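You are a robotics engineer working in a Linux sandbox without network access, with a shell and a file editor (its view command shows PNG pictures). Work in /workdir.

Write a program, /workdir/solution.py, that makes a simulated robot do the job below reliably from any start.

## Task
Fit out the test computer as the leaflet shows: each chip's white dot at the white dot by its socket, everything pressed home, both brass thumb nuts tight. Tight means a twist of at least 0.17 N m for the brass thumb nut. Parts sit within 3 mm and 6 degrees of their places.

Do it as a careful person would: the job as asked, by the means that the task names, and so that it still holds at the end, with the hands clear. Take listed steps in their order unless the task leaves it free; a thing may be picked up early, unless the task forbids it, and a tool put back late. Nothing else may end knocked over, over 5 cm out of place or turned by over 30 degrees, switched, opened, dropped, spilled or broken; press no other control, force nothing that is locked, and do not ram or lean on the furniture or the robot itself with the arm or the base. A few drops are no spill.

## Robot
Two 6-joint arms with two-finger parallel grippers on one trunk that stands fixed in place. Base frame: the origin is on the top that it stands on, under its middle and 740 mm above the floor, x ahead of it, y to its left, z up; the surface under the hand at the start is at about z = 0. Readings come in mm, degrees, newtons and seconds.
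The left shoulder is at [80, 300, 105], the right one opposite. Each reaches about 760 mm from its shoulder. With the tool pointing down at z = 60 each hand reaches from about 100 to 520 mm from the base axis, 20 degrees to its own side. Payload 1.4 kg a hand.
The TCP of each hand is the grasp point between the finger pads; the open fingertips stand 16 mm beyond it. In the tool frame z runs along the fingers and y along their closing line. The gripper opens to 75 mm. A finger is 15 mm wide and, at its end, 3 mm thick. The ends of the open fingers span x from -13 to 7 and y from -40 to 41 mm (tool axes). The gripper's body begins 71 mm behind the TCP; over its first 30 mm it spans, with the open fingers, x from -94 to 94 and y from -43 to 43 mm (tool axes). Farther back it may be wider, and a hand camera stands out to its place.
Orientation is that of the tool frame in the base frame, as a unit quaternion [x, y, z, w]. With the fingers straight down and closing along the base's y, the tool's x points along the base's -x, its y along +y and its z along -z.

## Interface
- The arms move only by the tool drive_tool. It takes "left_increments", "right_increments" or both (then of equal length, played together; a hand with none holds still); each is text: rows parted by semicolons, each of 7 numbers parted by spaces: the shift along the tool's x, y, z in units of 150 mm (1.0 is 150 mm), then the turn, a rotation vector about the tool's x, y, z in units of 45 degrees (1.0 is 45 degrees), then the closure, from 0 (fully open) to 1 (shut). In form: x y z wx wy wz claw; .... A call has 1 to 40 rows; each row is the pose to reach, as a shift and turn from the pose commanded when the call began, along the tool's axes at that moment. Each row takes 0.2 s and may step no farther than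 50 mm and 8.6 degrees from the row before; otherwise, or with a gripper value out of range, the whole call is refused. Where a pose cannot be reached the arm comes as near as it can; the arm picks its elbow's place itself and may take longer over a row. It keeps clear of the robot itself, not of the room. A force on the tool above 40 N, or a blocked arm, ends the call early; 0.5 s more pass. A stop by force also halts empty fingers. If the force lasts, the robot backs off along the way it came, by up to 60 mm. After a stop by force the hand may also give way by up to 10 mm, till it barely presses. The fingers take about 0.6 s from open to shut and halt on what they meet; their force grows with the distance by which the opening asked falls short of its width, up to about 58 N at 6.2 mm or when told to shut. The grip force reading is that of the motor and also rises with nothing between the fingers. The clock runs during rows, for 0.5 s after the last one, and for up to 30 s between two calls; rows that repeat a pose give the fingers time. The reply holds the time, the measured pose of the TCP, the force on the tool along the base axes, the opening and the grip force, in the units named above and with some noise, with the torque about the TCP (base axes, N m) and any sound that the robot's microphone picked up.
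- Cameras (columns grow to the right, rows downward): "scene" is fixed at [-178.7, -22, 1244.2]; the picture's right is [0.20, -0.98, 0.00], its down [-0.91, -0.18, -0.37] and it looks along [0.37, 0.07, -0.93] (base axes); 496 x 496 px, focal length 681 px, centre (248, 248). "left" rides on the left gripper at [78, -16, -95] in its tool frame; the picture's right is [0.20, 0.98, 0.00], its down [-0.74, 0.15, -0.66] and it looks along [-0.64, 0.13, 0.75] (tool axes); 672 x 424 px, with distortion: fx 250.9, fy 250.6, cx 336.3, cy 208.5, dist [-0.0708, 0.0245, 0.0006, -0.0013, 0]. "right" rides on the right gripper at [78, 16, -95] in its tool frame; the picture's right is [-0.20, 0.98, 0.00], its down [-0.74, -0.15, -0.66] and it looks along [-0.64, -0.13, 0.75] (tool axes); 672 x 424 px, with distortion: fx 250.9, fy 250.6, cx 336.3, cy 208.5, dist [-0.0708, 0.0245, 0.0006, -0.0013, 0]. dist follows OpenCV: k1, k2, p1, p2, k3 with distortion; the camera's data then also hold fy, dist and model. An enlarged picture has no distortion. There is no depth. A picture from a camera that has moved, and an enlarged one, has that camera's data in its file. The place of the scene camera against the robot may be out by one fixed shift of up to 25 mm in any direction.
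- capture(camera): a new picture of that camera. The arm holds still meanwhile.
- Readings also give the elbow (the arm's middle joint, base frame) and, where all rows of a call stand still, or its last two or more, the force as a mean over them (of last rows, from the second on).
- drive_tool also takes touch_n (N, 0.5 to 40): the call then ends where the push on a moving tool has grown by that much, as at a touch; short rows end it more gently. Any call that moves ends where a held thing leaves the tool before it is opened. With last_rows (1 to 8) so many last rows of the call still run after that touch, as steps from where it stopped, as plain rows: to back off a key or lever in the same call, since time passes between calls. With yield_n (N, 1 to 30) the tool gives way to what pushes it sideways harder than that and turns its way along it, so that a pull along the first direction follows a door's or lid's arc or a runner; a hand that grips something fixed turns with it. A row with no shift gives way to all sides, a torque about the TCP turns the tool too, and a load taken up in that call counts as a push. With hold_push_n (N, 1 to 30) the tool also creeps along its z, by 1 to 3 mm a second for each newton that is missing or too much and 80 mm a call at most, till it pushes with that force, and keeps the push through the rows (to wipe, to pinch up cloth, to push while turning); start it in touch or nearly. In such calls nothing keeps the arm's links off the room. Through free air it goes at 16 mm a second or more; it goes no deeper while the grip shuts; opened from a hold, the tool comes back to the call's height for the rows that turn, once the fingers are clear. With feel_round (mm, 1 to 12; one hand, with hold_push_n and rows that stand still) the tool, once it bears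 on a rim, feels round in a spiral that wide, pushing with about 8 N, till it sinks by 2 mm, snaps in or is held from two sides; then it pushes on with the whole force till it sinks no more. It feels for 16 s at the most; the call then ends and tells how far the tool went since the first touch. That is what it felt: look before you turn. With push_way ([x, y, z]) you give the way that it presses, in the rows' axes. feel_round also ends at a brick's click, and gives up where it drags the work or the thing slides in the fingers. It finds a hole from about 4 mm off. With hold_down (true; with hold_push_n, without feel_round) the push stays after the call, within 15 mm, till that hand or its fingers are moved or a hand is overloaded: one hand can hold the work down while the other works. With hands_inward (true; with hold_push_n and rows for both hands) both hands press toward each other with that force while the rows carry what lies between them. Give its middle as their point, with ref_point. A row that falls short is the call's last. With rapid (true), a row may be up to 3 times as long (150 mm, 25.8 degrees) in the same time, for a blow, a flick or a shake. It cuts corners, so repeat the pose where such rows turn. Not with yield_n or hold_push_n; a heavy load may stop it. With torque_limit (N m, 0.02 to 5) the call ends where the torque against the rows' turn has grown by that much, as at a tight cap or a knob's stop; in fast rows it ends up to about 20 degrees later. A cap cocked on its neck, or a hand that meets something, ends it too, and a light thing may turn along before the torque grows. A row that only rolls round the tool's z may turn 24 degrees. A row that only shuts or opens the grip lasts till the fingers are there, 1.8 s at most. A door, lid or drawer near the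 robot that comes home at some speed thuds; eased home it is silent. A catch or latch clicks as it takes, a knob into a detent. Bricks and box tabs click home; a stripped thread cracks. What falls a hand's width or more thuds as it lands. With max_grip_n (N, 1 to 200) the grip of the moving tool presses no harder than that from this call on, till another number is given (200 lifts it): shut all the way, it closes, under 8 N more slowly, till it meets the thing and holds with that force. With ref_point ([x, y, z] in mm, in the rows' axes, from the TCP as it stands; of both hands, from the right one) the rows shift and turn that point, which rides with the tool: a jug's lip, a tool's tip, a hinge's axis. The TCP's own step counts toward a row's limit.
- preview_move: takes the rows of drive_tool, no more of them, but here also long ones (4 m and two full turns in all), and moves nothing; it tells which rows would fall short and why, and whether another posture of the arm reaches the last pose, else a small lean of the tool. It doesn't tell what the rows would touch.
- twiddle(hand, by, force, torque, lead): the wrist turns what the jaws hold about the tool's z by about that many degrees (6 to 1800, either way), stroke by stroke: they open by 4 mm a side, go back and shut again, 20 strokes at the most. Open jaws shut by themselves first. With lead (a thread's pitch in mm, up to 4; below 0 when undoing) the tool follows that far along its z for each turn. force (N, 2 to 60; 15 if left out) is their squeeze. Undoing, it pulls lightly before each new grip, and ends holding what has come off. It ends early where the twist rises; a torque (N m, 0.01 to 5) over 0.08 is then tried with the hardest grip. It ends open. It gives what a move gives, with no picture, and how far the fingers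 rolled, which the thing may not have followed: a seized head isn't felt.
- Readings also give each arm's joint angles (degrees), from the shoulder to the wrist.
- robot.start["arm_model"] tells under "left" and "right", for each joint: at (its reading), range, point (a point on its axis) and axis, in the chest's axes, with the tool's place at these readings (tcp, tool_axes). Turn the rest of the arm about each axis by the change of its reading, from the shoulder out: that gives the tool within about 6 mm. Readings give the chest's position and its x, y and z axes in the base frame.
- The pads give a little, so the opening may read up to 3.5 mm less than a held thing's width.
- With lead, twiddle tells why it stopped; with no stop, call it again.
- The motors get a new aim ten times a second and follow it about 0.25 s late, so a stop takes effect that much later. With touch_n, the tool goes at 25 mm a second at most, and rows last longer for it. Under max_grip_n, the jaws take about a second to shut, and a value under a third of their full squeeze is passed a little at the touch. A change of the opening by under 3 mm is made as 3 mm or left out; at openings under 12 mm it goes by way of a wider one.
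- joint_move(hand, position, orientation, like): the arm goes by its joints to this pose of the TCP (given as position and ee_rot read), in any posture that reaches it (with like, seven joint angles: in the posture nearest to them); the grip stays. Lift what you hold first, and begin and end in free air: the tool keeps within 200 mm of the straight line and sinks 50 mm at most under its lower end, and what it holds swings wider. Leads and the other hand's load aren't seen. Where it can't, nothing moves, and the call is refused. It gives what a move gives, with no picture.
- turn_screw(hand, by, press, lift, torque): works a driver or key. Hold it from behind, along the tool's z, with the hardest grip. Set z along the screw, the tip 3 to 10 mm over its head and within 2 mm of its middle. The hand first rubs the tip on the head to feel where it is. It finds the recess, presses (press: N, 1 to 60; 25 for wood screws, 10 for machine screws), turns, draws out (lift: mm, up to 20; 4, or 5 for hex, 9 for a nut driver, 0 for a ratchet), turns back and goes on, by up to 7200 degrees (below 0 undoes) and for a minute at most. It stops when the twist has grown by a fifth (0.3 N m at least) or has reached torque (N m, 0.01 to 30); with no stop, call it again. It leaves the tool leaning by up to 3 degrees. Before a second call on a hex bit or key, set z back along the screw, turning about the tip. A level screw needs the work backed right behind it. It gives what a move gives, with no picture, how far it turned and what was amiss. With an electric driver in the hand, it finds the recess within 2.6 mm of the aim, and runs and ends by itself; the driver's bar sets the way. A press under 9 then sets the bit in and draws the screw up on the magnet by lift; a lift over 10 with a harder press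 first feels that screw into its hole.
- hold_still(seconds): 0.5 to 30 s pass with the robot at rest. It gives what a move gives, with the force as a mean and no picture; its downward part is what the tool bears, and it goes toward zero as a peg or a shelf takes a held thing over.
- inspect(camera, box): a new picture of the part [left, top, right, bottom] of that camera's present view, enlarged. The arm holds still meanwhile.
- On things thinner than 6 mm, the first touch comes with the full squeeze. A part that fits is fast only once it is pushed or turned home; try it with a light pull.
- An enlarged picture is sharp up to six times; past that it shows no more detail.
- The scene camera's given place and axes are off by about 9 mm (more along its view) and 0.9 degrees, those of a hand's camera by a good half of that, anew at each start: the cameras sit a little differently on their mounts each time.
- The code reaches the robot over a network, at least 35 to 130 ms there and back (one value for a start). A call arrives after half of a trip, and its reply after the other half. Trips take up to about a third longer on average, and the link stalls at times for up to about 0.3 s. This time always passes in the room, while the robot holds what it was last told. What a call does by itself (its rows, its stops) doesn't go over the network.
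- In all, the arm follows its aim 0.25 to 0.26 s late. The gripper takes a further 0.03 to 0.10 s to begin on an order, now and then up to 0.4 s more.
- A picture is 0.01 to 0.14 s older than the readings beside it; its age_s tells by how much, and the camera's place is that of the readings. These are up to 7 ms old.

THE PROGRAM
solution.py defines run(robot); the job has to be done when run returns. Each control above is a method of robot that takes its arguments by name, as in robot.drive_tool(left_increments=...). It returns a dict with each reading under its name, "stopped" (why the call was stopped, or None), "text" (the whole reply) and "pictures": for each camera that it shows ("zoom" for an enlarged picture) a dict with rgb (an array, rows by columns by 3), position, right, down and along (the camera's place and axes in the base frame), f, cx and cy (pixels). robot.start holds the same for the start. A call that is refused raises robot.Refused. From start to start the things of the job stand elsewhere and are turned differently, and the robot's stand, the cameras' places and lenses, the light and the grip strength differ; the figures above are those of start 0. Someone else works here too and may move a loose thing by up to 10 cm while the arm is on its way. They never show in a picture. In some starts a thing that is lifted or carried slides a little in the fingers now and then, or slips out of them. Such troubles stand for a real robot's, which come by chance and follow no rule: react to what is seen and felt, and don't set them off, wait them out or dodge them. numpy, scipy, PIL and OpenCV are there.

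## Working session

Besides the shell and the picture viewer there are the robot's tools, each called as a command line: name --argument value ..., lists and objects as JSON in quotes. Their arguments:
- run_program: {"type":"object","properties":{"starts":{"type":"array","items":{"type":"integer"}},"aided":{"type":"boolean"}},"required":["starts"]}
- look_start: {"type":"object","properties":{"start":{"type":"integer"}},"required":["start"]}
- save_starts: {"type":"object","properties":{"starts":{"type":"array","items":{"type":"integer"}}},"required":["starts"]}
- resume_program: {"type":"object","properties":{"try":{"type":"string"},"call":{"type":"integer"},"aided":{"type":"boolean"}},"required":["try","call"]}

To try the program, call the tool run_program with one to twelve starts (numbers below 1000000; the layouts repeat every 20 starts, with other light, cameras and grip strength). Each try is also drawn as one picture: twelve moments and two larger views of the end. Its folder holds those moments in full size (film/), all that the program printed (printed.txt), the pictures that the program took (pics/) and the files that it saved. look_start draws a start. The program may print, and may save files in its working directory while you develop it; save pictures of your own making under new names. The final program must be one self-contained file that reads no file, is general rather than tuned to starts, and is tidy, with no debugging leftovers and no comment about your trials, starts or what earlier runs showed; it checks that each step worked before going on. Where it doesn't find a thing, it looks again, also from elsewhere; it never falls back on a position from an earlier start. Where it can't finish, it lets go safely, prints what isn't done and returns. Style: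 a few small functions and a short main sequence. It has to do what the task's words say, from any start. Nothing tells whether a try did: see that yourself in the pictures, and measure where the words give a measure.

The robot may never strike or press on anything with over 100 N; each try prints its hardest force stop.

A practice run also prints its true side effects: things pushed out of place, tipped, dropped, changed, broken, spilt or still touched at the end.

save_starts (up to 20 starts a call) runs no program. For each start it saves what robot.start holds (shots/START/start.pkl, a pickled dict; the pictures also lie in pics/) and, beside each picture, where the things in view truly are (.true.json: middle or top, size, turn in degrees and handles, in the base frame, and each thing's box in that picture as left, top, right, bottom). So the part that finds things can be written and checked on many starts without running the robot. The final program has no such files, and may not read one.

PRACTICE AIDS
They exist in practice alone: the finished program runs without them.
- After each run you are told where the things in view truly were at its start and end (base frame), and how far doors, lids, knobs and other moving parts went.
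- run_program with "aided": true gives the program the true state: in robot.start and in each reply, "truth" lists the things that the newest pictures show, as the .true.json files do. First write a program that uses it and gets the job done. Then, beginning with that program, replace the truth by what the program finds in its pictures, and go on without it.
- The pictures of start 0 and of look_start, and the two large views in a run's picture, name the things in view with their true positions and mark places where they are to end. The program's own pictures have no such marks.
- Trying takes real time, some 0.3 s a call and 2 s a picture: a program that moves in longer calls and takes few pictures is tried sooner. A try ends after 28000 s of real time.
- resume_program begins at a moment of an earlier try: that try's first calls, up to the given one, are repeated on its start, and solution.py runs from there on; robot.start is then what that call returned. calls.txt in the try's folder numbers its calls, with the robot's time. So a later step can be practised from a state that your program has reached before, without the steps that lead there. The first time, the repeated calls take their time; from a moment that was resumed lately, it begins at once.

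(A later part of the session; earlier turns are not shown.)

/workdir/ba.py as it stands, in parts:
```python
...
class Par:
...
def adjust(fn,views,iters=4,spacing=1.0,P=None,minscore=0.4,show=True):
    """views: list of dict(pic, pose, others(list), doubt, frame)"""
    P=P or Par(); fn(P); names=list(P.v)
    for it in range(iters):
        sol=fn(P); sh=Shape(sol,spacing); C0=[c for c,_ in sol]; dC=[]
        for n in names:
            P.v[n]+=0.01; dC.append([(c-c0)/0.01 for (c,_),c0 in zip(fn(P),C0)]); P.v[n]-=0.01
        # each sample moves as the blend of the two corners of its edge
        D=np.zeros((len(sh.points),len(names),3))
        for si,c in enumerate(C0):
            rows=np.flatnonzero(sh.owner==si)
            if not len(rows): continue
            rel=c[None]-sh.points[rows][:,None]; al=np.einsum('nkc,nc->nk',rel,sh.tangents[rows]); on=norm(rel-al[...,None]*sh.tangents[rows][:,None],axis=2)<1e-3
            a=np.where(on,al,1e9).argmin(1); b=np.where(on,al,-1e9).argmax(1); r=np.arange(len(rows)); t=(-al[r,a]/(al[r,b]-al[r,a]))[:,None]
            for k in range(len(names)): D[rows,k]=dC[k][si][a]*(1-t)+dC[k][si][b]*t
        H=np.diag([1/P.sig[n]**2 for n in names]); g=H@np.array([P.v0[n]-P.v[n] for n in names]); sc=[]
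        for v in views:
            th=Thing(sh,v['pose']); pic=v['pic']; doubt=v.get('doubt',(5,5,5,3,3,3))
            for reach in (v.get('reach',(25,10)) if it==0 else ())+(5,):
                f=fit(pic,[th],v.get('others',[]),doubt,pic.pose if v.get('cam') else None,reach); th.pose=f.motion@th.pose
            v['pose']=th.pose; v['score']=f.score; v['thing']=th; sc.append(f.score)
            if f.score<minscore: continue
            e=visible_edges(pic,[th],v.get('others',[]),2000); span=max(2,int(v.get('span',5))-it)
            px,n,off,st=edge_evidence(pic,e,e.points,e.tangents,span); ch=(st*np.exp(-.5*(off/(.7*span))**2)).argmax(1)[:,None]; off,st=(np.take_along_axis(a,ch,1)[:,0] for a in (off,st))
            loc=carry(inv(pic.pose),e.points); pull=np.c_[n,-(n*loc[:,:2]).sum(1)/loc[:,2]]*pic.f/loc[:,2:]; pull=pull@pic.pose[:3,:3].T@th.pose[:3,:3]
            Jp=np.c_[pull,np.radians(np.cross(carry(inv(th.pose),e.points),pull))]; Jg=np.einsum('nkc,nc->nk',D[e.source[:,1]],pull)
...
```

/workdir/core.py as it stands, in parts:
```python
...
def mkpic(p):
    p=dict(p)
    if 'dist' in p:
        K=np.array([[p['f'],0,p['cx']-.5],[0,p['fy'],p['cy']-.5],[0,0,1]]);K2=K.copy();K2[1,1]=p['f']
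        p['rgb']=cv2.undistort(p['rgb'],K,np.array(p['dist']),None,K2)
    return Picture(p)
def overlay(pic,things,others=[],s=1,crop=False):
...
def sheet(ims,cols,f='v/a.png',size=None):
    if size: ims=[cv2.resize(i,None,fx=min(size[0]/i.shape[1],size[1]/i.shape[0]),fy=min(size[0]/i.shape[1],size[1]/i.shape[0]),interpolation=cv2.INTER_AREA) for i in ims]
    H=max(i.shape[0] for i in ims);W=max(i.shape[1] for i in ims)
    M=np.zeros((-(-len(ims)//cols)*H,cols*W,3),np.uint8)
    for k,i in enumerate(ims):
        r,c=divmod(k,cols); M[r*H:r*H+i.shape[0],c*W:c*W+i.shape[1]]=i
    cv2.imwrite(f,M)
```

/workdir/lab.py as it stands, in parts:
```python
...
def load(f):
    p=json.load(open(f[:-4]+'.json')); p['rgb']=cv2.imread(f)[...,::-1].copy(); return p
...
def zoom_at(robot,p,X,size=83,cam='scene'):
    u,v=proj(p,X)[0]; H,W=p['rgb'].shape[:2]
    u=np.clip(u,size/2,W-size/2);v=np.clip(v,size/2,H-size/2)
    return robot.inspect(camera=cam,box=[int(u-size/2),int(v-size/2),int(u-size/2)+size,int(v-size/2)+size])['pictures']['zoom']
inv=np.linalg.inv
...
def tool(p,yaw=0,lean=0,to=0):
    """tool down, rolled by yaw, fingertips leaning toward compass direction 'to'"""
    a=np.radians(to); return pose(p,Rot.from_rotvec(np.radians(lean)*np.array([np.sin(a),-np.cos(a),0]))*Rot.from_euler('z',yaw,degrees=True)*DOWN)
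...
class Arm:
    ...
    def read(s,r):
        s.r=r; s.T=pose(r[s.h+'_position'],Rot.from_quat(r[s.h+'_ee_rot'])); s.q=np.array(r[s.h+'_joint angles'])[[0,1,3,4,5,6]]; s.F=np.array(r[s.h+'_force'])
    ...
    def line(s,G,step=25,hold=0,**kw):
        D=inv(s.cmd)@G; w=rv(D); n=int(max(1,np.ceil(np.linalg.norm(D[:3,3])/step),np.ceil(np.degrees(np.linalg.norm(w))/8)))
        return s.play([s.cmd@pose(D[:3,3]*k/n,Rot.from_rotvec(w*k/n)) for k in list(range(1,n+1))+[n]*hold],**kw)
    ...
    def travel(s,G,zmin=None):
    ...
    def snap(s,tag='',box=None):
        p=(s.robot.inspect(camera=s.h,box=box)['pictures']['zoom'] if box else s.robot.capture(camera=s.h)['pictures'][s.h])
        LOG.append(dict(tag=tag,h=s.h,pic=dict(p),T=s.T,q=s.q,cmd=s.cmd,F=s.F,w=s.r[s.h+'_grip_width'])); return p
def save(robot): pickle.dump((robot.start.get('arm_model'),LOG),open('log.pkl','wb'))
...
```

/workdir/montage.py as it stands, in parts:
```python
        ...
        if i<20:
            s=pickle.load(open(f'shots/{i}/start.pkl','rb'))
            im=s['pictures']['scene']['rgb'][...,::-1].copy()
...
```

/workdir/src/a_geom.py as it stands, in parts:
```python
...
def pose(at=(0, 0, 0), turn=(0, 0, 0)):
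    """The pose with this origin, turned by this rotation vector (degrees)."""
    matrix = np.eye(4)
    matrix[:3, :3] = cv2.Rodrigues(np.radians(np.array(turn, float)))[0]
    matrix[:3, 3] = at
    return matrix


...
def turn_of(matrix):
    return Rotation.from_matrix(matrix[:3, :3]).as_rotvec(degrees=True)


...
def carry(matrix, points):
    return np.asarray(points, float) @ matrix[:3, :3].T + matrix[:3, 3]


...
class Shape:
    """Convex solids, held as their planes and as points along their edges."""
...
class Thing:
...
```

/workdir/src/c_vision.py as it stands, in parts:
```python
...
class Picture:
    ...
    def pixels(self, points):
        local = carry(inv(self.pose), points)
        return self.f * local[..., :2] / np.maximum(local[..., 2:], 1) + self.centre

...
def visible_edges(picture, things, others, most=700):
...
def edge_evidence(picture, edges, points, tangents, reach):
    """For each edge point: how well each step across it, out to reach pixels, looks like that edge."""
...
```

View /workdir/v/a.png

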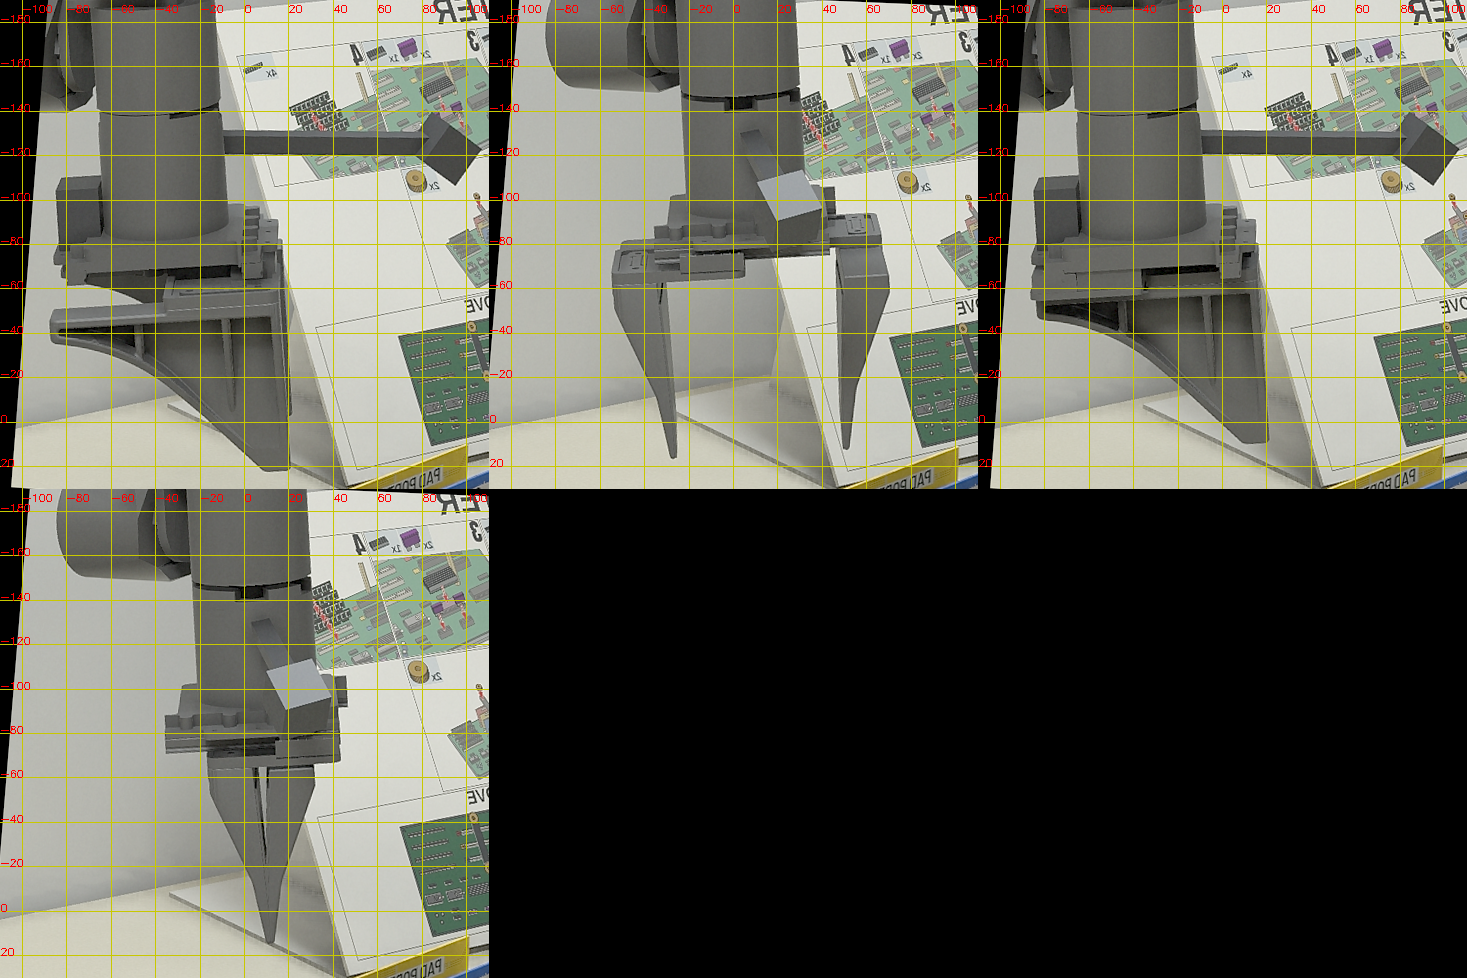

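View /workdir/v/b.png

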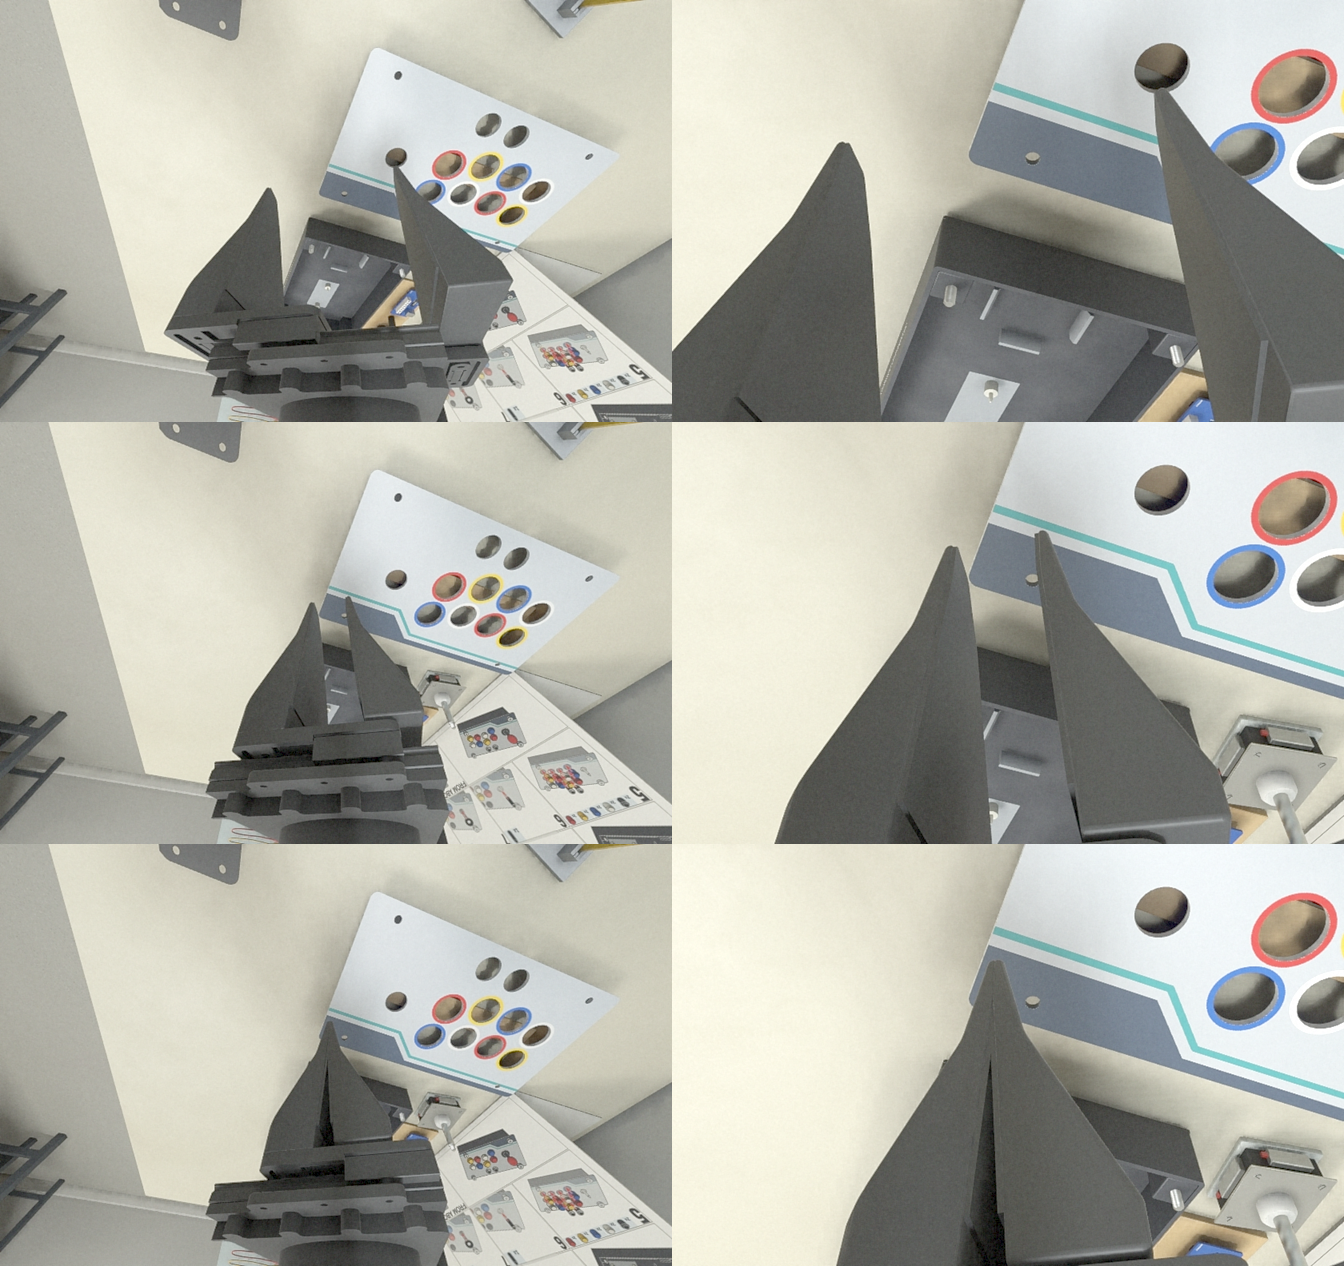

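```bash
cd /workdir; cat > t5.py <<'E'
from core import *
ims=[]
for i in range(20):
    s=pickle.load(open(f'shots/{i}/start.pkl','rb')); pic=mkpic(s['pictures']['scene'])
    ys,xs=np.meshgrid(np.arange(900,-500,-3.6),np.arange(750,-200,-3.6)); m=pic.pixels(np.stack([xs,ys,0*xs],-1)).astype(np.float32)
    o=cv2.remap(pic.rgb[...,::-1],m[...,0],m[...,1],1)
    for y in range(800,-500,-200): o[:6,int((900-y)/3.6)]=255; o[::6,int((900-y)/3.6)]=(0,0,255)
    for x in range(600,-200,-200): o[int((750-x)/3.6),::6]=(0,0,255)
    cv2.putText(o,str(i),(4,20),0,.7,(0,255,255),2); ims.append(o)
sheet(ims,4)
E
python3 t5.py
```

```text
(no output)
```

View /workdir/v/a.png

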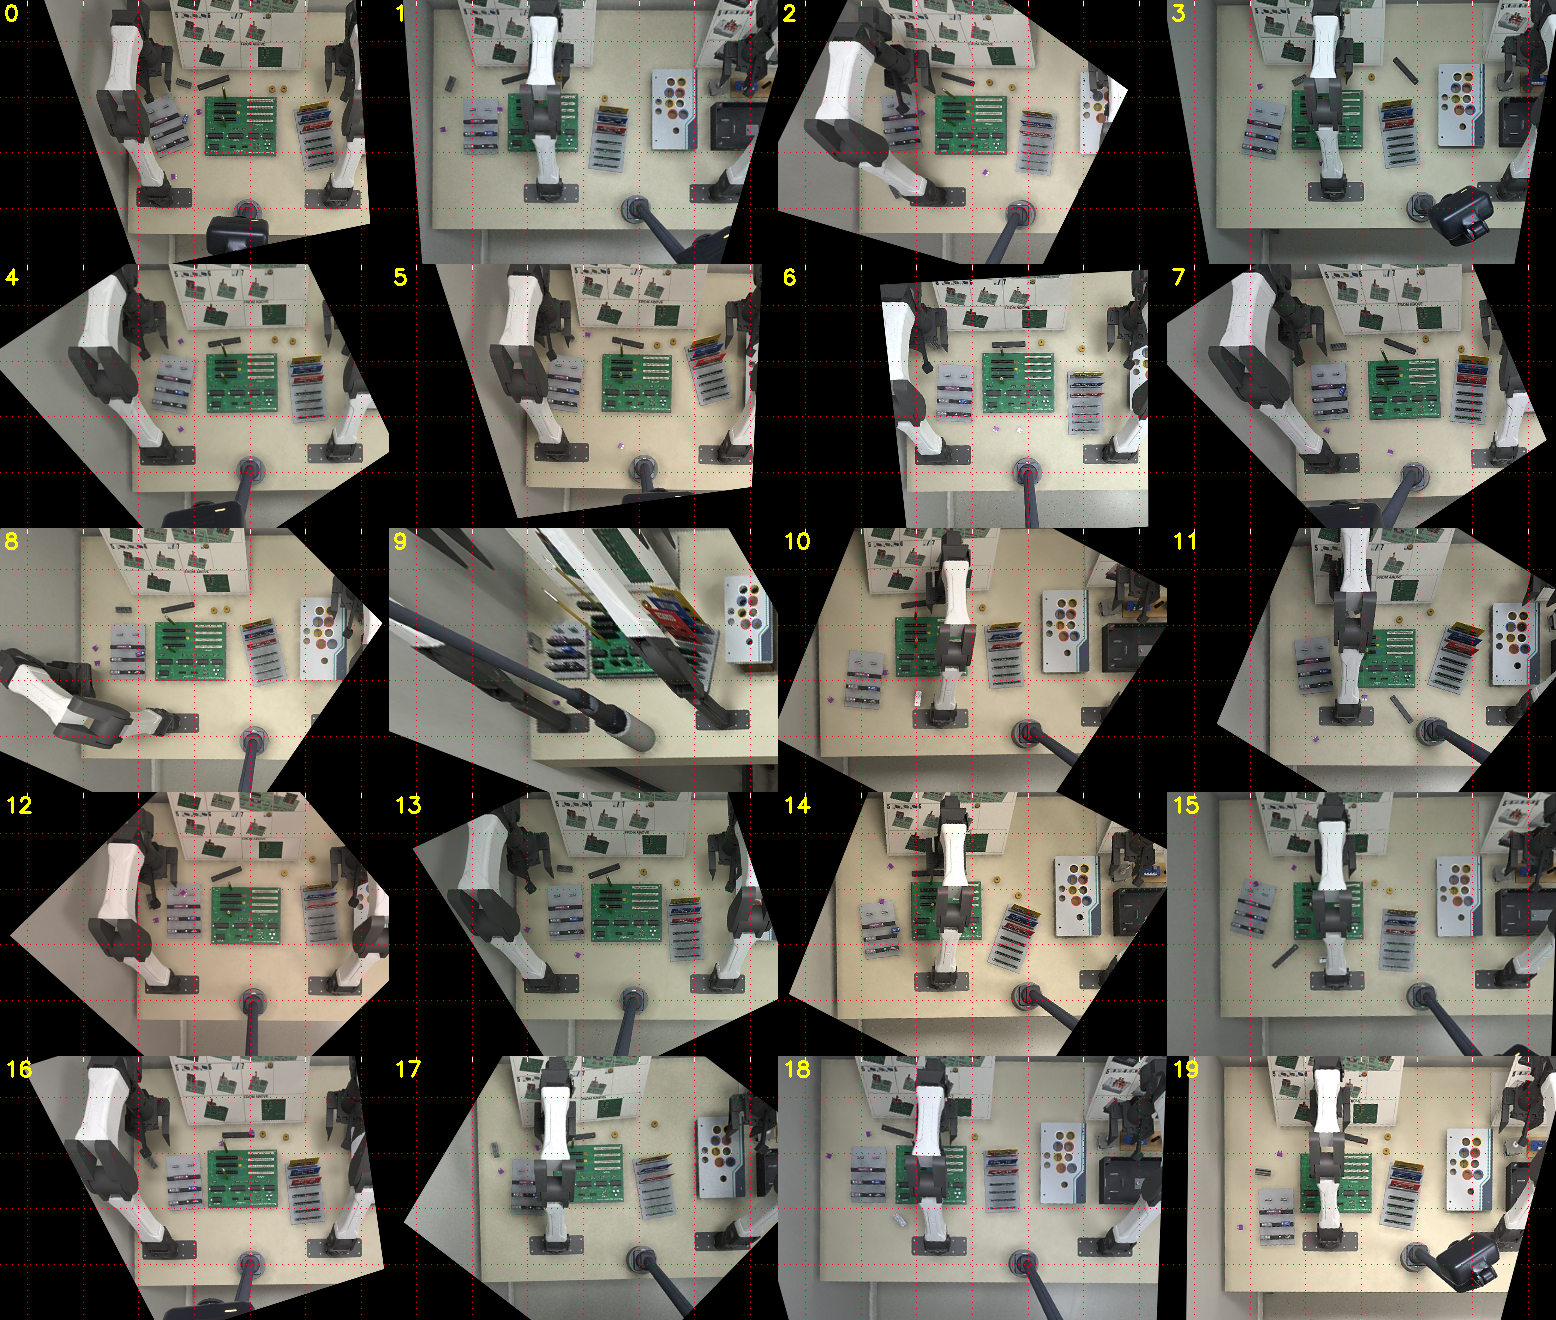

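```bash
cd /workdir; python3 - <<'E'
s=open('ba.py').read()
i=s.index("        sol=fn(P); sh=Shape"); j=s.index("        H=np.diag")
body=s[i:j]
new="        cache={}\n        def build(arg):\n            if arg in cache: return cache[arg]\n            g=(lambda P:fn(P)) if arg is None else (lambda P:fn(P,arg))\n"+''.join('    '+l+'\n' for l in body.replace('fn(P)','g(P)').splitlines())+"            cache[arg]=sh,D; return sh,D\n"
s=s[:i]+new+s[j:]
s=s.replace("            th=Thing(sh,v['pose'])","            sh,D=build(v.get('arg')); th=Thing(sh,v['pose'])")
s=s.replace("P=P or Par(); fn(P); names","P=P or Par(); [fn(P) if v.get('arg') is None else fn(P,v['arg']) for v in views]; names")
open('ba.py','w').write(s)
E
cat > ba_finger.py <<'E'
from ba import *
from scipy.spatial.transform import Rotation as Rot
FC=(48,48,48)
def finger(P,w):
    lv=[(P('z0',16,.01),P('f0',7,.01),P('g0',6),P('b0',-4),P('t0',2.5),P('i0',0,.3)),
        (P('z1',-10,4),P('f1',7.5),P('g1',7),P('b1',-30),P('t1',6),P('i1',0,.3)),
        (P('z2',-52,4),P('f2',8),P('g2',7),P('b2',-72),P('t2',23),P('i2',1.5)),
        (P('z3',-61,4),P('f3',8),P('g3',7),P('b3',-80),P('t3',23),P('i3',2))]
    out=[]
    for s in (1,-1):
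        ring=[[(f,s*(w/2+i),z),(f,s*(w/2+t),z),(b,s*(w/2+min(t,2.5)),z),(b,s*(w/2+i),z)] if k<2 else [(f,s*(w/2+i),z),(f,s*(w/2+t),z),(b,s*(w/2+t),z),(b,s*(w/2+i),z)] for k,(z,f,g,b,t,i) in enumerate(lv)]
        out+=[(np.array(a+b),FC) for a,b in zip(ring,ring[1:])]
    return out
views=[]
for run in ('008_start9','007_start6'):
    am,LOG=pickle.load(open(f'runs/{run}/log.pkl','rb'))
    for l in LOG:
        if l['tag']=='fingers' and not (run[-1]=='6' and l['h']=='left' and 0): views.append(dict(pic=mkpic(l['pic']),pose=l['T'],arg=round(l['w'],1),doubt=(4,4,4,.4,.4,.4),reach=(30,12),span=6,cam=1,tag=run+l['h']))
        if l['tag']=='side': views.append(dict(pic=mkpic(l['pic']),pose=l['T'],arg=round(l['w'],1),doubt=(15,15,15,2,2,2),reach=(40,12),span=6,tag='side'))
for i in range(20):
    s=pickle.load(open(f'shots/{i}/start.pkl','rb'))
    for h in ('left','right'): views.append(dict(pic=mkpic(s['pictures'][h]),pose=pose(s[h+'_position'],Rot.from_quat(s[h+'_ee_rot']).as_rotvec(degrees=True)),arg=75.0,doubt=(4,4,4,.4,.4,.4),reach=(20,10),span=4,cam=1,tag='start'))
for v in views: v['p0']=v['pose']
P=adjust(finger,views,7,1.0,minscore=0.3)
for v in views[:28]:
    d=inv(v['p0'])@v['pose']; print(v['tag'],v['arg'],round(v['pic'].f),'%.2f'%v['score'],d[:3,3],turn_of(d))
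D=np.array([np.r_[(inv(v['p0'])@v['pose'])[:3,3],turn_of(inv(v['p0'])@v['pose']),v['score']] for v in views[28:]]); print(D.mean(0),D.std(0))
sheet([overlay(views[i]['pic'],[views[i]['thing']],s=1) for i in (0,3,4,5,9,11)],3,size=(560,400))
E
python3 ba_finger.py
```

```text
it 0 mean score 0.37 used 47 / 68 max step 1.09
it 1 mean score 0.42 used 50 / 68 max step 1.81
it 2 mean score 0.45 used 52 / 68 max step 1.14
it 3 mean score 0.46 used 53 / 68 max step 0.85
it 4 mean score 0.47 used 53 / 68 max step 0.52
it 5 mean score 0.47 used 55 / 68 max step 0.38
it 6 mean score 0.47 used 55 / 68 max step 0.25
z0=16.00  f0=7.00  g0=6.00(±2.0)  b0=-4.92(±0.2)  t0=1.99  i0=-0.78  z1=-10.09(±0.2)  f1=7.05  g1=7.00(±2.0)  b1=-28.37(±0.2)  t1=6.45  i1=0.02  z2=-51.24(±0.3)  f2=7.17  g2=7.00(±2.0)  b2=-66.34(±0.4)  t2=23.12  i2=2.70  z3=-59.72(±0.2)  f3=7.67  g3=7.00(±2.0)  b3=-79.11(±0.4)  t3=23.34  i3=2.39
side 75.0 2600 0.43 [13.93 -1.44 -5.45] [0.32 3.39 0.75]
side 75.0 2600 0.65 [17.32 10.43 -9.86] [-3.25  0.16 -1.53]
side 0.0 2600 0.53 [13.03  8.06 -4.27] [-2.1   3.54  0.3 ]
side 0.0 2600 0.42 [ 51.64   9.76 -21.92] [-3.11 -1.76 -0.15]
008_start9right 75.0 240 0.30 [-0.68  0.97 -1.83] [-0.62 -0.26 -0.12]
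008_start9right 75.0 598 0.85 [-6.75 -2.81  7.54] [-0.3  -0.28  0.6 ]
008_start9right 45.0 240 0.33 [-0.8  -0.03 -1.95] [-0.67 -0.18  0.78]
008_start9right 45.0 598 0.58 [-3.68 -1.45  2.88] [-0.29 -0.75  0.72]
008_start9right 19.0 240 0.39 [-0.89 -1.59 -1.82] [-0.77 -0.21  0.2 ]
008_start9right 19.0 598 0.71 [-3.53 -2.18  2.79] [-0.17 -0.98  0.72]
008_start9right 0.0 240 0.34 [-0.78 -1.91 -1.8 ] [-0.31 -0.25  0.49]
008_start9right 0.0 598 0.56 [-1.87 -2.21  0.08] [ 0.03 -0.42  0.52]
007_start6left 73.5 240 0.37 [-4.43  5.4  -4.56] [ 0.08 -1.17  0.17]
007_start6left 73.5 826 0.83 [-4.85  5.63 -1.94] [ 0.42 -0.15  0.68]
007_start6left 37.5 240 0.49 [-4.18  5.5  -2.52] [ 0.06 -0.53 -0.24]
007_start6left 37.5 826 0.81 [-2.98  5.14 -4.63] [ 0.51 -0.62  0.79]
007_start6left 14.5 240 0.48 [-1.9   4.91 -4.58] [ 0.32  0.62 -0.66]
007_start6left 14.5 826 0.85 [ 0.37  4.15 -9.32] [ 0.21 -1.42  0.24]
007_start6left 0.0 240 0.44 [-3.58  5.36 -3.96] [ 0.48  0.44 -0.26]
007_start6left 0.0 826 0.91 [-4.61  5.69 -3.46] [ 0.23 -1.19  0.08]
007_start6right 75.0 240 0.30 [1.93 4.04 3.01] [ 0.29  0.3  -0.25]
007_start6right 75.0 826 0.88 [ 5.68  2.74 -2.88] [ 0.48  0.27 -0.21]
007_start6right 38.0 240 0.29 [ 4.14  1.68 -1.56] [-0.54  1.29 -0.43]
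007_start6right 38.0 826 0.84 [ 6.96  3.2  -5.5 ] [ 0.38  0.3  -0.11]
007_start6right 15.0 240 0.29 [0.68 0.77 4.8 ] [ 0.53  0.59 -0.05]
007_start6right 15.0 826 0.73 [ 9.81  3.88 -9.82] [ 0.62 -0.27  0.32]
007_start6right 0.0 240 0.34 [ 4.78  2.77 -3.2 ] [ 0.58 -0.25 -0.39]
007_start6right 0.0 826 0.74 [ 6.89  3.2  -6.57] [ 0.58 -0.7  -0.15]
[-0.48  0.08 -1.09 -0.06 -0.31 -0.01  0.41] [3.17 3.52 2.41 0.49 0.44 0.4  0.12]
```

View /workdir/v/a.png

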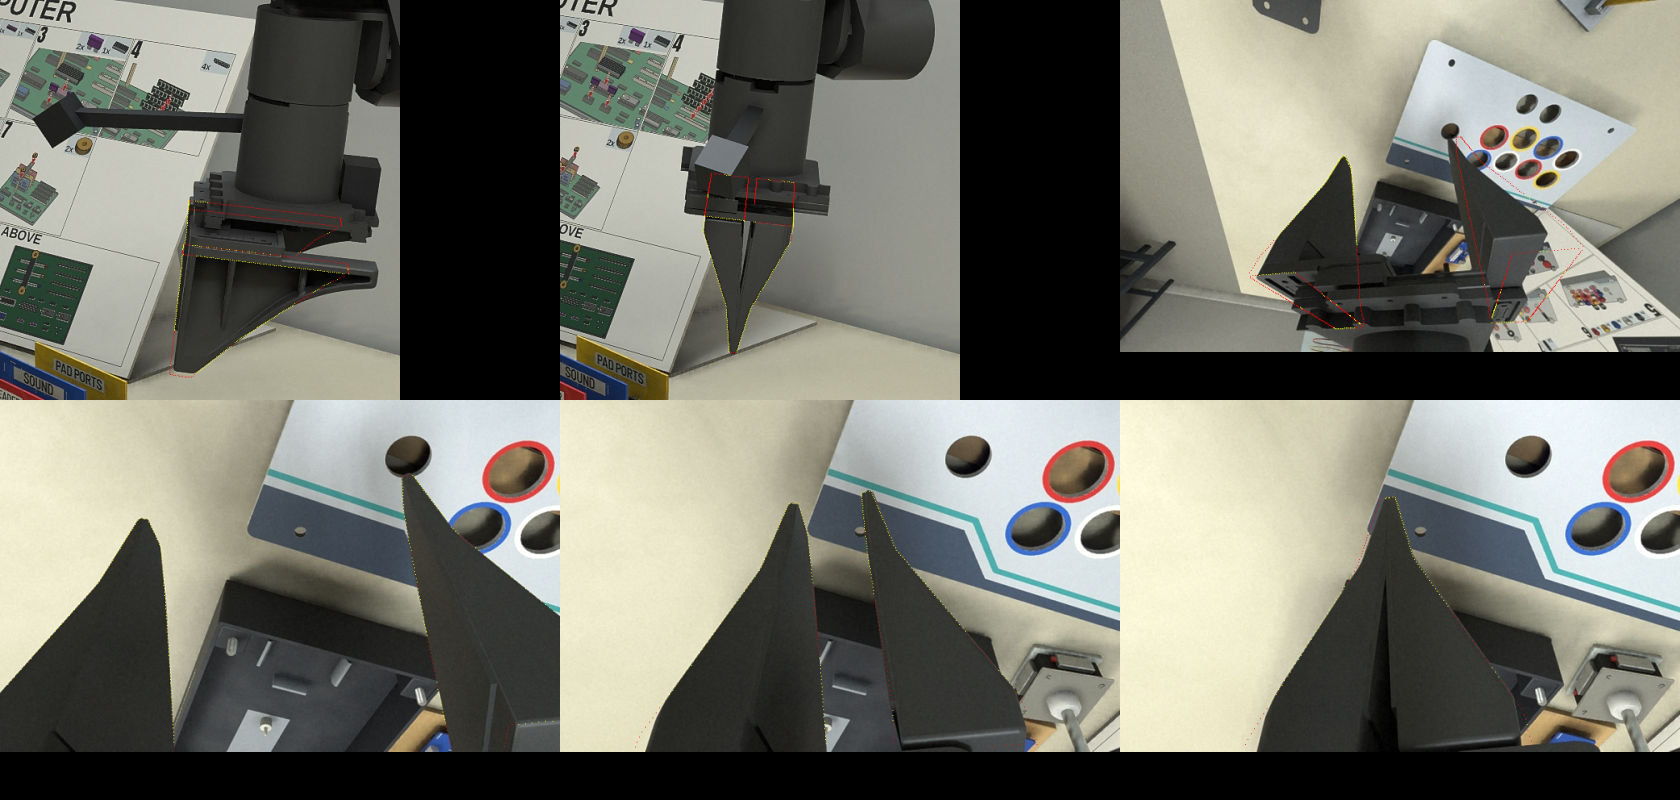

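```bash
cd /workdir; cat > solution.py <<'E'
import sys; sys.path.insert(0,'/workdir')
from lab import *
def run(robot):
    for h,sg in (('left',1),('right',-1)):
        A=Arm(robot,h)
        A.travel(tool([300,sg*300,160],0,10,0)); A.travel(tool([150,sg*150,130],-sg*100)); A.line(tool([130,sg*150,70],-sg*110))
        for c in (0,0.3,0.6,0.8,0.93,1):
            A.claw=c; A.line(A.cmd,hold=5); A.snap('fingers',[160,130,512,352])
        A.line(tool([150,sg*150,130],-sg*100)); A.travel(tool([300,sg*300,160],0,10,0))
    save(robot)
E
python3 - <<'E'
s=open('ba.py').read()
s+='''
def adjust_groups(fn,groups,iters,P,spacing=1.0,spans=(8,6,5,4,3,3,2,2,2,2)):
    """each group: dict(views=[dict(pic,arg,rel)], pose, pose0, doubt); thing pose in view = view.rel @ group.pose"""
    for g in groups:
        for v in g['views']: fn(P,v.get('arg'))
    names=list(P.v)
    for it in range(iters):
        cache={}
        def build(arg):
            if arg not in cache:
                sol=fn(P,arg); sh=Shape(sol,spacing); C0=[c for c,_ in sol]; dC=[]
                for n in names:
                    P.v[n]+=0.01; dC.append([(c-c0)/0.01 for (c,_),c0 in zip(fn(P,arg),C0)]); P.v[n]-=0.01
                D=np.zeros((len(sh.points),len(names),3))
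                for si,c in enumerate(C0):
                    rows=np.flatnonzero(sh.owner==si)
                    if not len(rows): continue
                    rel=c[None]-sh.points[rows][:,None]; al=np.einsum('nkc,nc->nk',rel,sh.tangents[rows]); on=norm(rel-al[...,None]*sh.tangents[rows][:,None],axis=2)<1e-3
                    a=np.where(on,al,1e9).argmin(1); b=np.where(on,al,-1e9).argmax(1); r=np.arange(len(rows)); t=(-al[r,a]/(al[r,b]-al[r,a]))[:,None]
                    for k in range(len(names)): D[rows,k]=dC[k][si][a]*(1-t)+dC[k][si][b]*t
                cache[arg]=sh,D
            return cache[arg]
        H=np.diag([1/P.sig[n]**2 for n in names]); gr=H@np.array([P.v0[n]-P.v[n] for n in names]); keep=[]; span=spans[min(it,len(spans)-1)]
        for g in groups:
            A=np.diag(1/np.array(g['doubt'],float)**2); d=inv(g['pose'])@g['pose0']; b=A@np.r_[d[:3,3],turn_of(d)]; Bm=np.zeros((6,len(names)))
            for v in g['views']:
                sh,D=build(v.get('arg')); pic=v['pic']; th=v['thing']=Thing(sh,v['rel']@g['pose'])
                e=visible_edges(pic,[th],v.get('others',[]),2000)
                if len(e.points)<5: v['score']=0; continue
                px,n,off,st=edge_evidence(pic,e,e.points,e.tangents,span); ch=(st*np.exp(-.5*(off/(.7*span))**2)).argmax(1)[:,None]; off,st=(np.take_along_axis(a,ch,1)[:,0] for a in (off,st))
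                v['score']=np.mean((st>.2)&(abs(off)<1.3))
                loc=carry(inv(pic.pose),e.points); pull=np.c_[n,-(n*loc[:,:2]).sum(1)/loc[:,2]]*pic.f/loc[:,2:]; pull=pull@pic.pose[:3,:3].T@th.pose[:3,:3]
                Jp=np.c_[pull,np.radians(np.cross(carry(inv(th.pose),e.points),pull))]; Jg=np.einsum('nkc,nc->nk',D[e.source[:,1]],pull)
                w=st/(1+(off/(0.4*span))**2)*0.2
                A+=Jp.T@(Jp*w[:,None]); Bm+=Jp.T@(Jg*w[:,None]); b+=Jp.T@(w*off); H+=Jg.T@(Jg*w[:,None]); gr+=Jg.T@(w*off)
            H-=Bm.T@np.linalg.solve(A,Bm); gr-=Bm.T@np.linalg.solve(A,b); keep.append((A,Bm,b))
        d=np.linalg.solve(H,gr)
        for n,x in zip(names,d): P.v[n]+=x
        for g,(A,Bm,b) in zip(groups,keep):
            s=np.linalg.solve(A,b-Bm@d); g['pose']=g['pose']@pose(s[:3],s[3:])
    print('score %.2f'%np.mean([v['score'] for g in groups for v in g['views']]),'step %.2f'%abs(d).max())
    sd=np.sqrt(np.diag(inv(H))); print('  '.join(f'{n}={P.v[n]:.2f}'+(f'(±{s:.1f})' if s>0.25 else '') for n,s in zip(names,sd)))
    return P
'''
open('ba.py','w').write(s)
E
cat > ba_finger.py <<'E'
from ba import *
import glob
FC=(48,48,48)
def finger(P,w):
    w=w*(1+P('k',0,.02)/1)+P('w0',0,1)
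    lv=[(P('z0',16,.01),P('f0',7,.01),P('b0',-4.5),P('t0',2.5),0),
        (P('z1',-10,4),P('f1',7),P('b1',-28.4),P('t1',6.5),P('i1',0,.3)),
        (P('z2',-51,4),P('f2',7.2),P('b2',-66),P('t2',23),P('i2',2.5)),
        (P('z3',-60,.1),P('f3',7.5),P('b3',-79),P('t3',23),P('i3',2.5))]
    out=[]
    for s in (1,-1):
        ring=[[(f,s*(w/2+i),z),(f,s*(w/2+t),z),(b,s*(w/2+(2.3 if k<2 else t)),z),(b,s*(w/2+i),z)] for k,(z,f,b,t,i) in enumerate(lv)]
        out+=[(np.array(a+b),FC) for a,b in zip(ring,ring[1:])]
    return out+[box(-42,0,-100,-61,104,90+w/2,FC)]
groups=[];P=Par()
for run in sorted(glob.glob('runs/009_*')):
    am,LOG=pickle.load(open(f'{run}/log.pkl','rb'))
    for h in ('left','right'):
        vs=[dict(pic=mkpic(l['pic']),arg=round(l['w']*2)/2,rel=l['T']) for l in LOG if l['h']==h]
        for v in vs: v['pic'].pose=inv(vs[0]['rel'])@mkpic([l for l in LOG if l['h']==h][0]['pic']).pose
        for v in vs: v['rel']=np.eye(4)
        best=None
        for k in range(6):
            th=Thing(Shape(finger(P,vs[0]['arg'])),pose(np.random.normal(size=3)*3*(k>0)))
            for r in (30,12,6): f=fit(vs[0]['pic'],[th],[],(4,4,4,.4,.4,.4),vs[0]['pic'].pose,r); th.pose=f.motion@th.pose
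            if best is None or f.score>best[0]: best=f.score,th.pose
        groups.append(dict(views=vs,pose=best[1],pose0=np.eye(4),doubt=(4,4,4,.4,.4,.4),tag=run+h))
adjust_groups(finger,groups,9,P)
for g in groups: print(g['tag'],g['pose'][:3,3],turn_of(g['pose']),np.array([v['score'] for v in g['views']]),[v['arg'] for v in g['views']])
sheet([overlay(v['pic'],[v['thing']],s=2)[60:800,100:1250] for v in groups[0]['views'][::2]+groups[1]['views'][:1]],2,size=(800,520))
E
```

```text
(no output)
```

run_program --starts '[6,13]'

```text
start 6: the program ran to its end; ended at 49 s after 34 calls; force stops 0; side effects: none; picture: runs/009_start6/film.png
truly, at the start (base frame, mm): card clamp bar middle [451.0, 63.0, 4.0], turned 2.0 degrees; processor chip middle [203.0, 226.0, 16.0], turned -93.0 degrees; video chip middle [295.0, 262.0, 16.0], turned 87.0 degrees; test rom chip middle [207.0, 300.0, 16.0], turned 87.0 degrees; test rom chip middle [251.0, 290.0, 16.0], turned -93.0 degrees; clock chip middle [248.0, 222.0, 18.0], turned -93.0 degrees; heat sink middle [459.0, 330.0, 6.0], turned 49.0 degrees; blade fuse middle [147.0, 27.0, 3.0], turned 143.0 degrees; blade fuse middle [151.0, 112.0, 3.0], turned 65.0 degrees; memory module middle [146.0, -208.0, 20.0], turned -89.0 degrees; memory module middle [174.0, -208.0, 20.0], turned -89.0 degrees; memory module middle [202.0, -208.0, 20.0], turned -89.0 degrees; memory module middle [230.0, -208.0, 20.0], turned -89.0 degrees; blue plug-in card middle [300.0, -207.0, 41.0], turned -89.0 degrees; yellow plug-in card middle [334.0, -207.0, 41.0], turned -89.0 degrees; red plug-in card middle [266.0, -207.0, 41.0], turned -89.0 degrees
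truly, at the end (base frame, mm): card clamp bar middle [451.0, 63.0, 4.0], turned 2.0 degrees; processor chip middle [203.0, 226.0, 16.0], turned -93.0 degrees; video chip middle [295.0, 262.0, 16.0], turned 87.0 degrees; test rom chip middle [207.0, 300.0, 16.0], turned 87.0 degrees; test rom chip middle [251.0, 290.0, 16.0], turned -93.0 degrees; clock chip middle [248.0, 222.0, 18.0], turned -93.0 degrees; heat sink middle [459.0, 330.0, 6.0], turned 49.0 degrees; blade fuse middle [147.0, 27.0, 3.0], turned 143.0 degrees; blade fuse middle [151.0, 112.0, 3.0], turned 65.0 degrees; memory module middle [146.0, -208.0, 20.0], turned -89.0 degrees; memory module middle [174.0, -208.0, 20.0], turned -89.0 degrees; memory module middle [202.0, -208.0, 20.0], turned -89.0 degrees; memory module middle [230.0, -208.0, 20.0], turned -89.0 degrees; blue plug-in card middle [300.0, -207.0, 41.0], turned -89.0 degrees; yellow plug-in card middle [334.0, -207.0, 41.0], turned -89.0 degrees; red plug-in card middle [266.0, -207.0, 41.0], turned -89.0 degrees

start 13: the program ran to its end; ended at 52 s after 34 calls; force stops 0; side effects: none; picture: runs/009_start13/film.png
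truly, at the start (base frame, mm): card clamp bar middle [467.0, 111.0, 4.0], turned 20.0 degrees; processor chip middle [244.0, 211.0, 16.0], turned -86.0 degrees; video chip middle [331.0, 257.0, 16.0], turned 94.0 degrees; test rom chip middle [239.0, 284.0, 16.0], turned 94.0 degrees; test rom chip middle [285.0, 280.0, 16.0], turned -86.0 degrees; clock chip middle [289.0, 212.0, 18.0], turned -86.0 degrees; heat sink middle [474.0, 253.0, 6.0], turned -95.0 degrees; blade fuse middle [256.0, 391.0, 3.0], turned -31.0 degrees; blade fuse middle [164.0, 208.0, 3.0], turned -29.0 degrees; memory module middle [159.0, -190.0, 20.0], turned -86.0 degrees; memory module middle [187.0, -188.0, 20.0], turned -86.0 degrees; memory module middle [215.0, -186.0, 20.0], turned -86.0 degrees; memory module middle [242.0, -184.0, 20.0], turned -86.0 degrees; blue plug-in card middle [312.0, -179.0, 41.0], turned -86.0 degrees; yellow plug-in card middle [346.0, -177.0, 41.0], turned -86.0 degrees; red plug-in card middle [278.0, -181.0, 41.0], turned -86.0 degrees
truly, at the end (base frame, mm): card clamp bar middle [467.0, 111.0, 4.0], turned 20.0 degrees; processor chip middle [244.0, 211.0, 16.0], turned -86.0 degrees; video chip middle [331.0, 257.0, 16.0], turned 94.0 degrees; test rom chip middle [239.0, 284.0, 16.0], turned 94.0 degrees; test rom chip middle [285.0, 280.0, 16.0], turned -86.0 degrees; clock chip middle [289.0, 212.0, 18.0], turned -86.0 degrees; heat sink middle [474.0, 253.0, 6.0], turned -95.0 degrees; blade fuse middle [164.0, 208.0, 3.0], turned -29.0 degrees; memory module middle [159.0, -190.0, 20.0], turned -86.0 degrees; memory module middle [187.0, -188.0, 20.0], turned -86.0 degrees; memory module middle [215.0, -186.0, 20.0], turned -86.0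 degrees; memory module middle [242.0, -184.0, 20.0], turned -86.0 degrees; blue plug-in card middle [312.0, -179.0, 41.0], turned -86.0 degrees; yellow plug-in card middle [346.0, -177.0, 41.0], turned -86.0 degrees; red plug-in card middle [278.0, -181.0, 41.0], turned -86.0 degrees; brass thumb nut middle [462.0, -31.0, 7.0], turned -172.0 degrees
```

```bash
cd /workdir; cat runs/009*/log.txt; python3 ba_finger.py
```

```text
score 0.69 step 0.08
k=-0.01  w0=-0.17  z0=16.00  f0=7.00  b0=-5.09(±0.3)  t0=2.86  z1=-10.59(±0.3)  f1=6.82  b1=-28.36(±0.3)  t1=7.67  i1=0.80  z2=-49.89(±0.3)  f2=6.84  b2=-63.93(±0.6)  t2=23.96  i2=3.31  z3=-60.00  f3=5.08(±0.4)  b3=-79.00(±2.0)  t3=24.14  i3=4.70
runs/009_start13left [-0.04 -1.56 -1.9 ] [ 0.26  0.14 -0.2 ] [0.78 0.78 0.77 0.83 0.83 0.09] [75.0, 53.0, 30.0, 15.0, 6.0, 0.0]
runs/009_start13right [ 0.55  2.95 -5.94] [-0.02 -0.41  0.1 ] [0.81 0.85 0.79 0.84 0.85 0.05] [75.0, 53.0, 30.0, 15.0, 6.0, 0.0]
runs/009_start6left [-4.25  6.82 -1.17] [ 0.48 -0.35  0.71] [0.75 0.8  0.82 0.82 0.8  0.08] [75.0, 53.0, 30.0, 15.0, 6.0, 0.0]
runs/009_start6right [ 4.39  2.59 -2.59] [ 0.41  0.57 -0.03] [0.84 0.84 0.78 0.83 0.85 0.09] [75.0, 53.0, 30.0, 15.0, 6.0, 0.0]cat: 'runs/009*/log.txt': No such file or directory
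```

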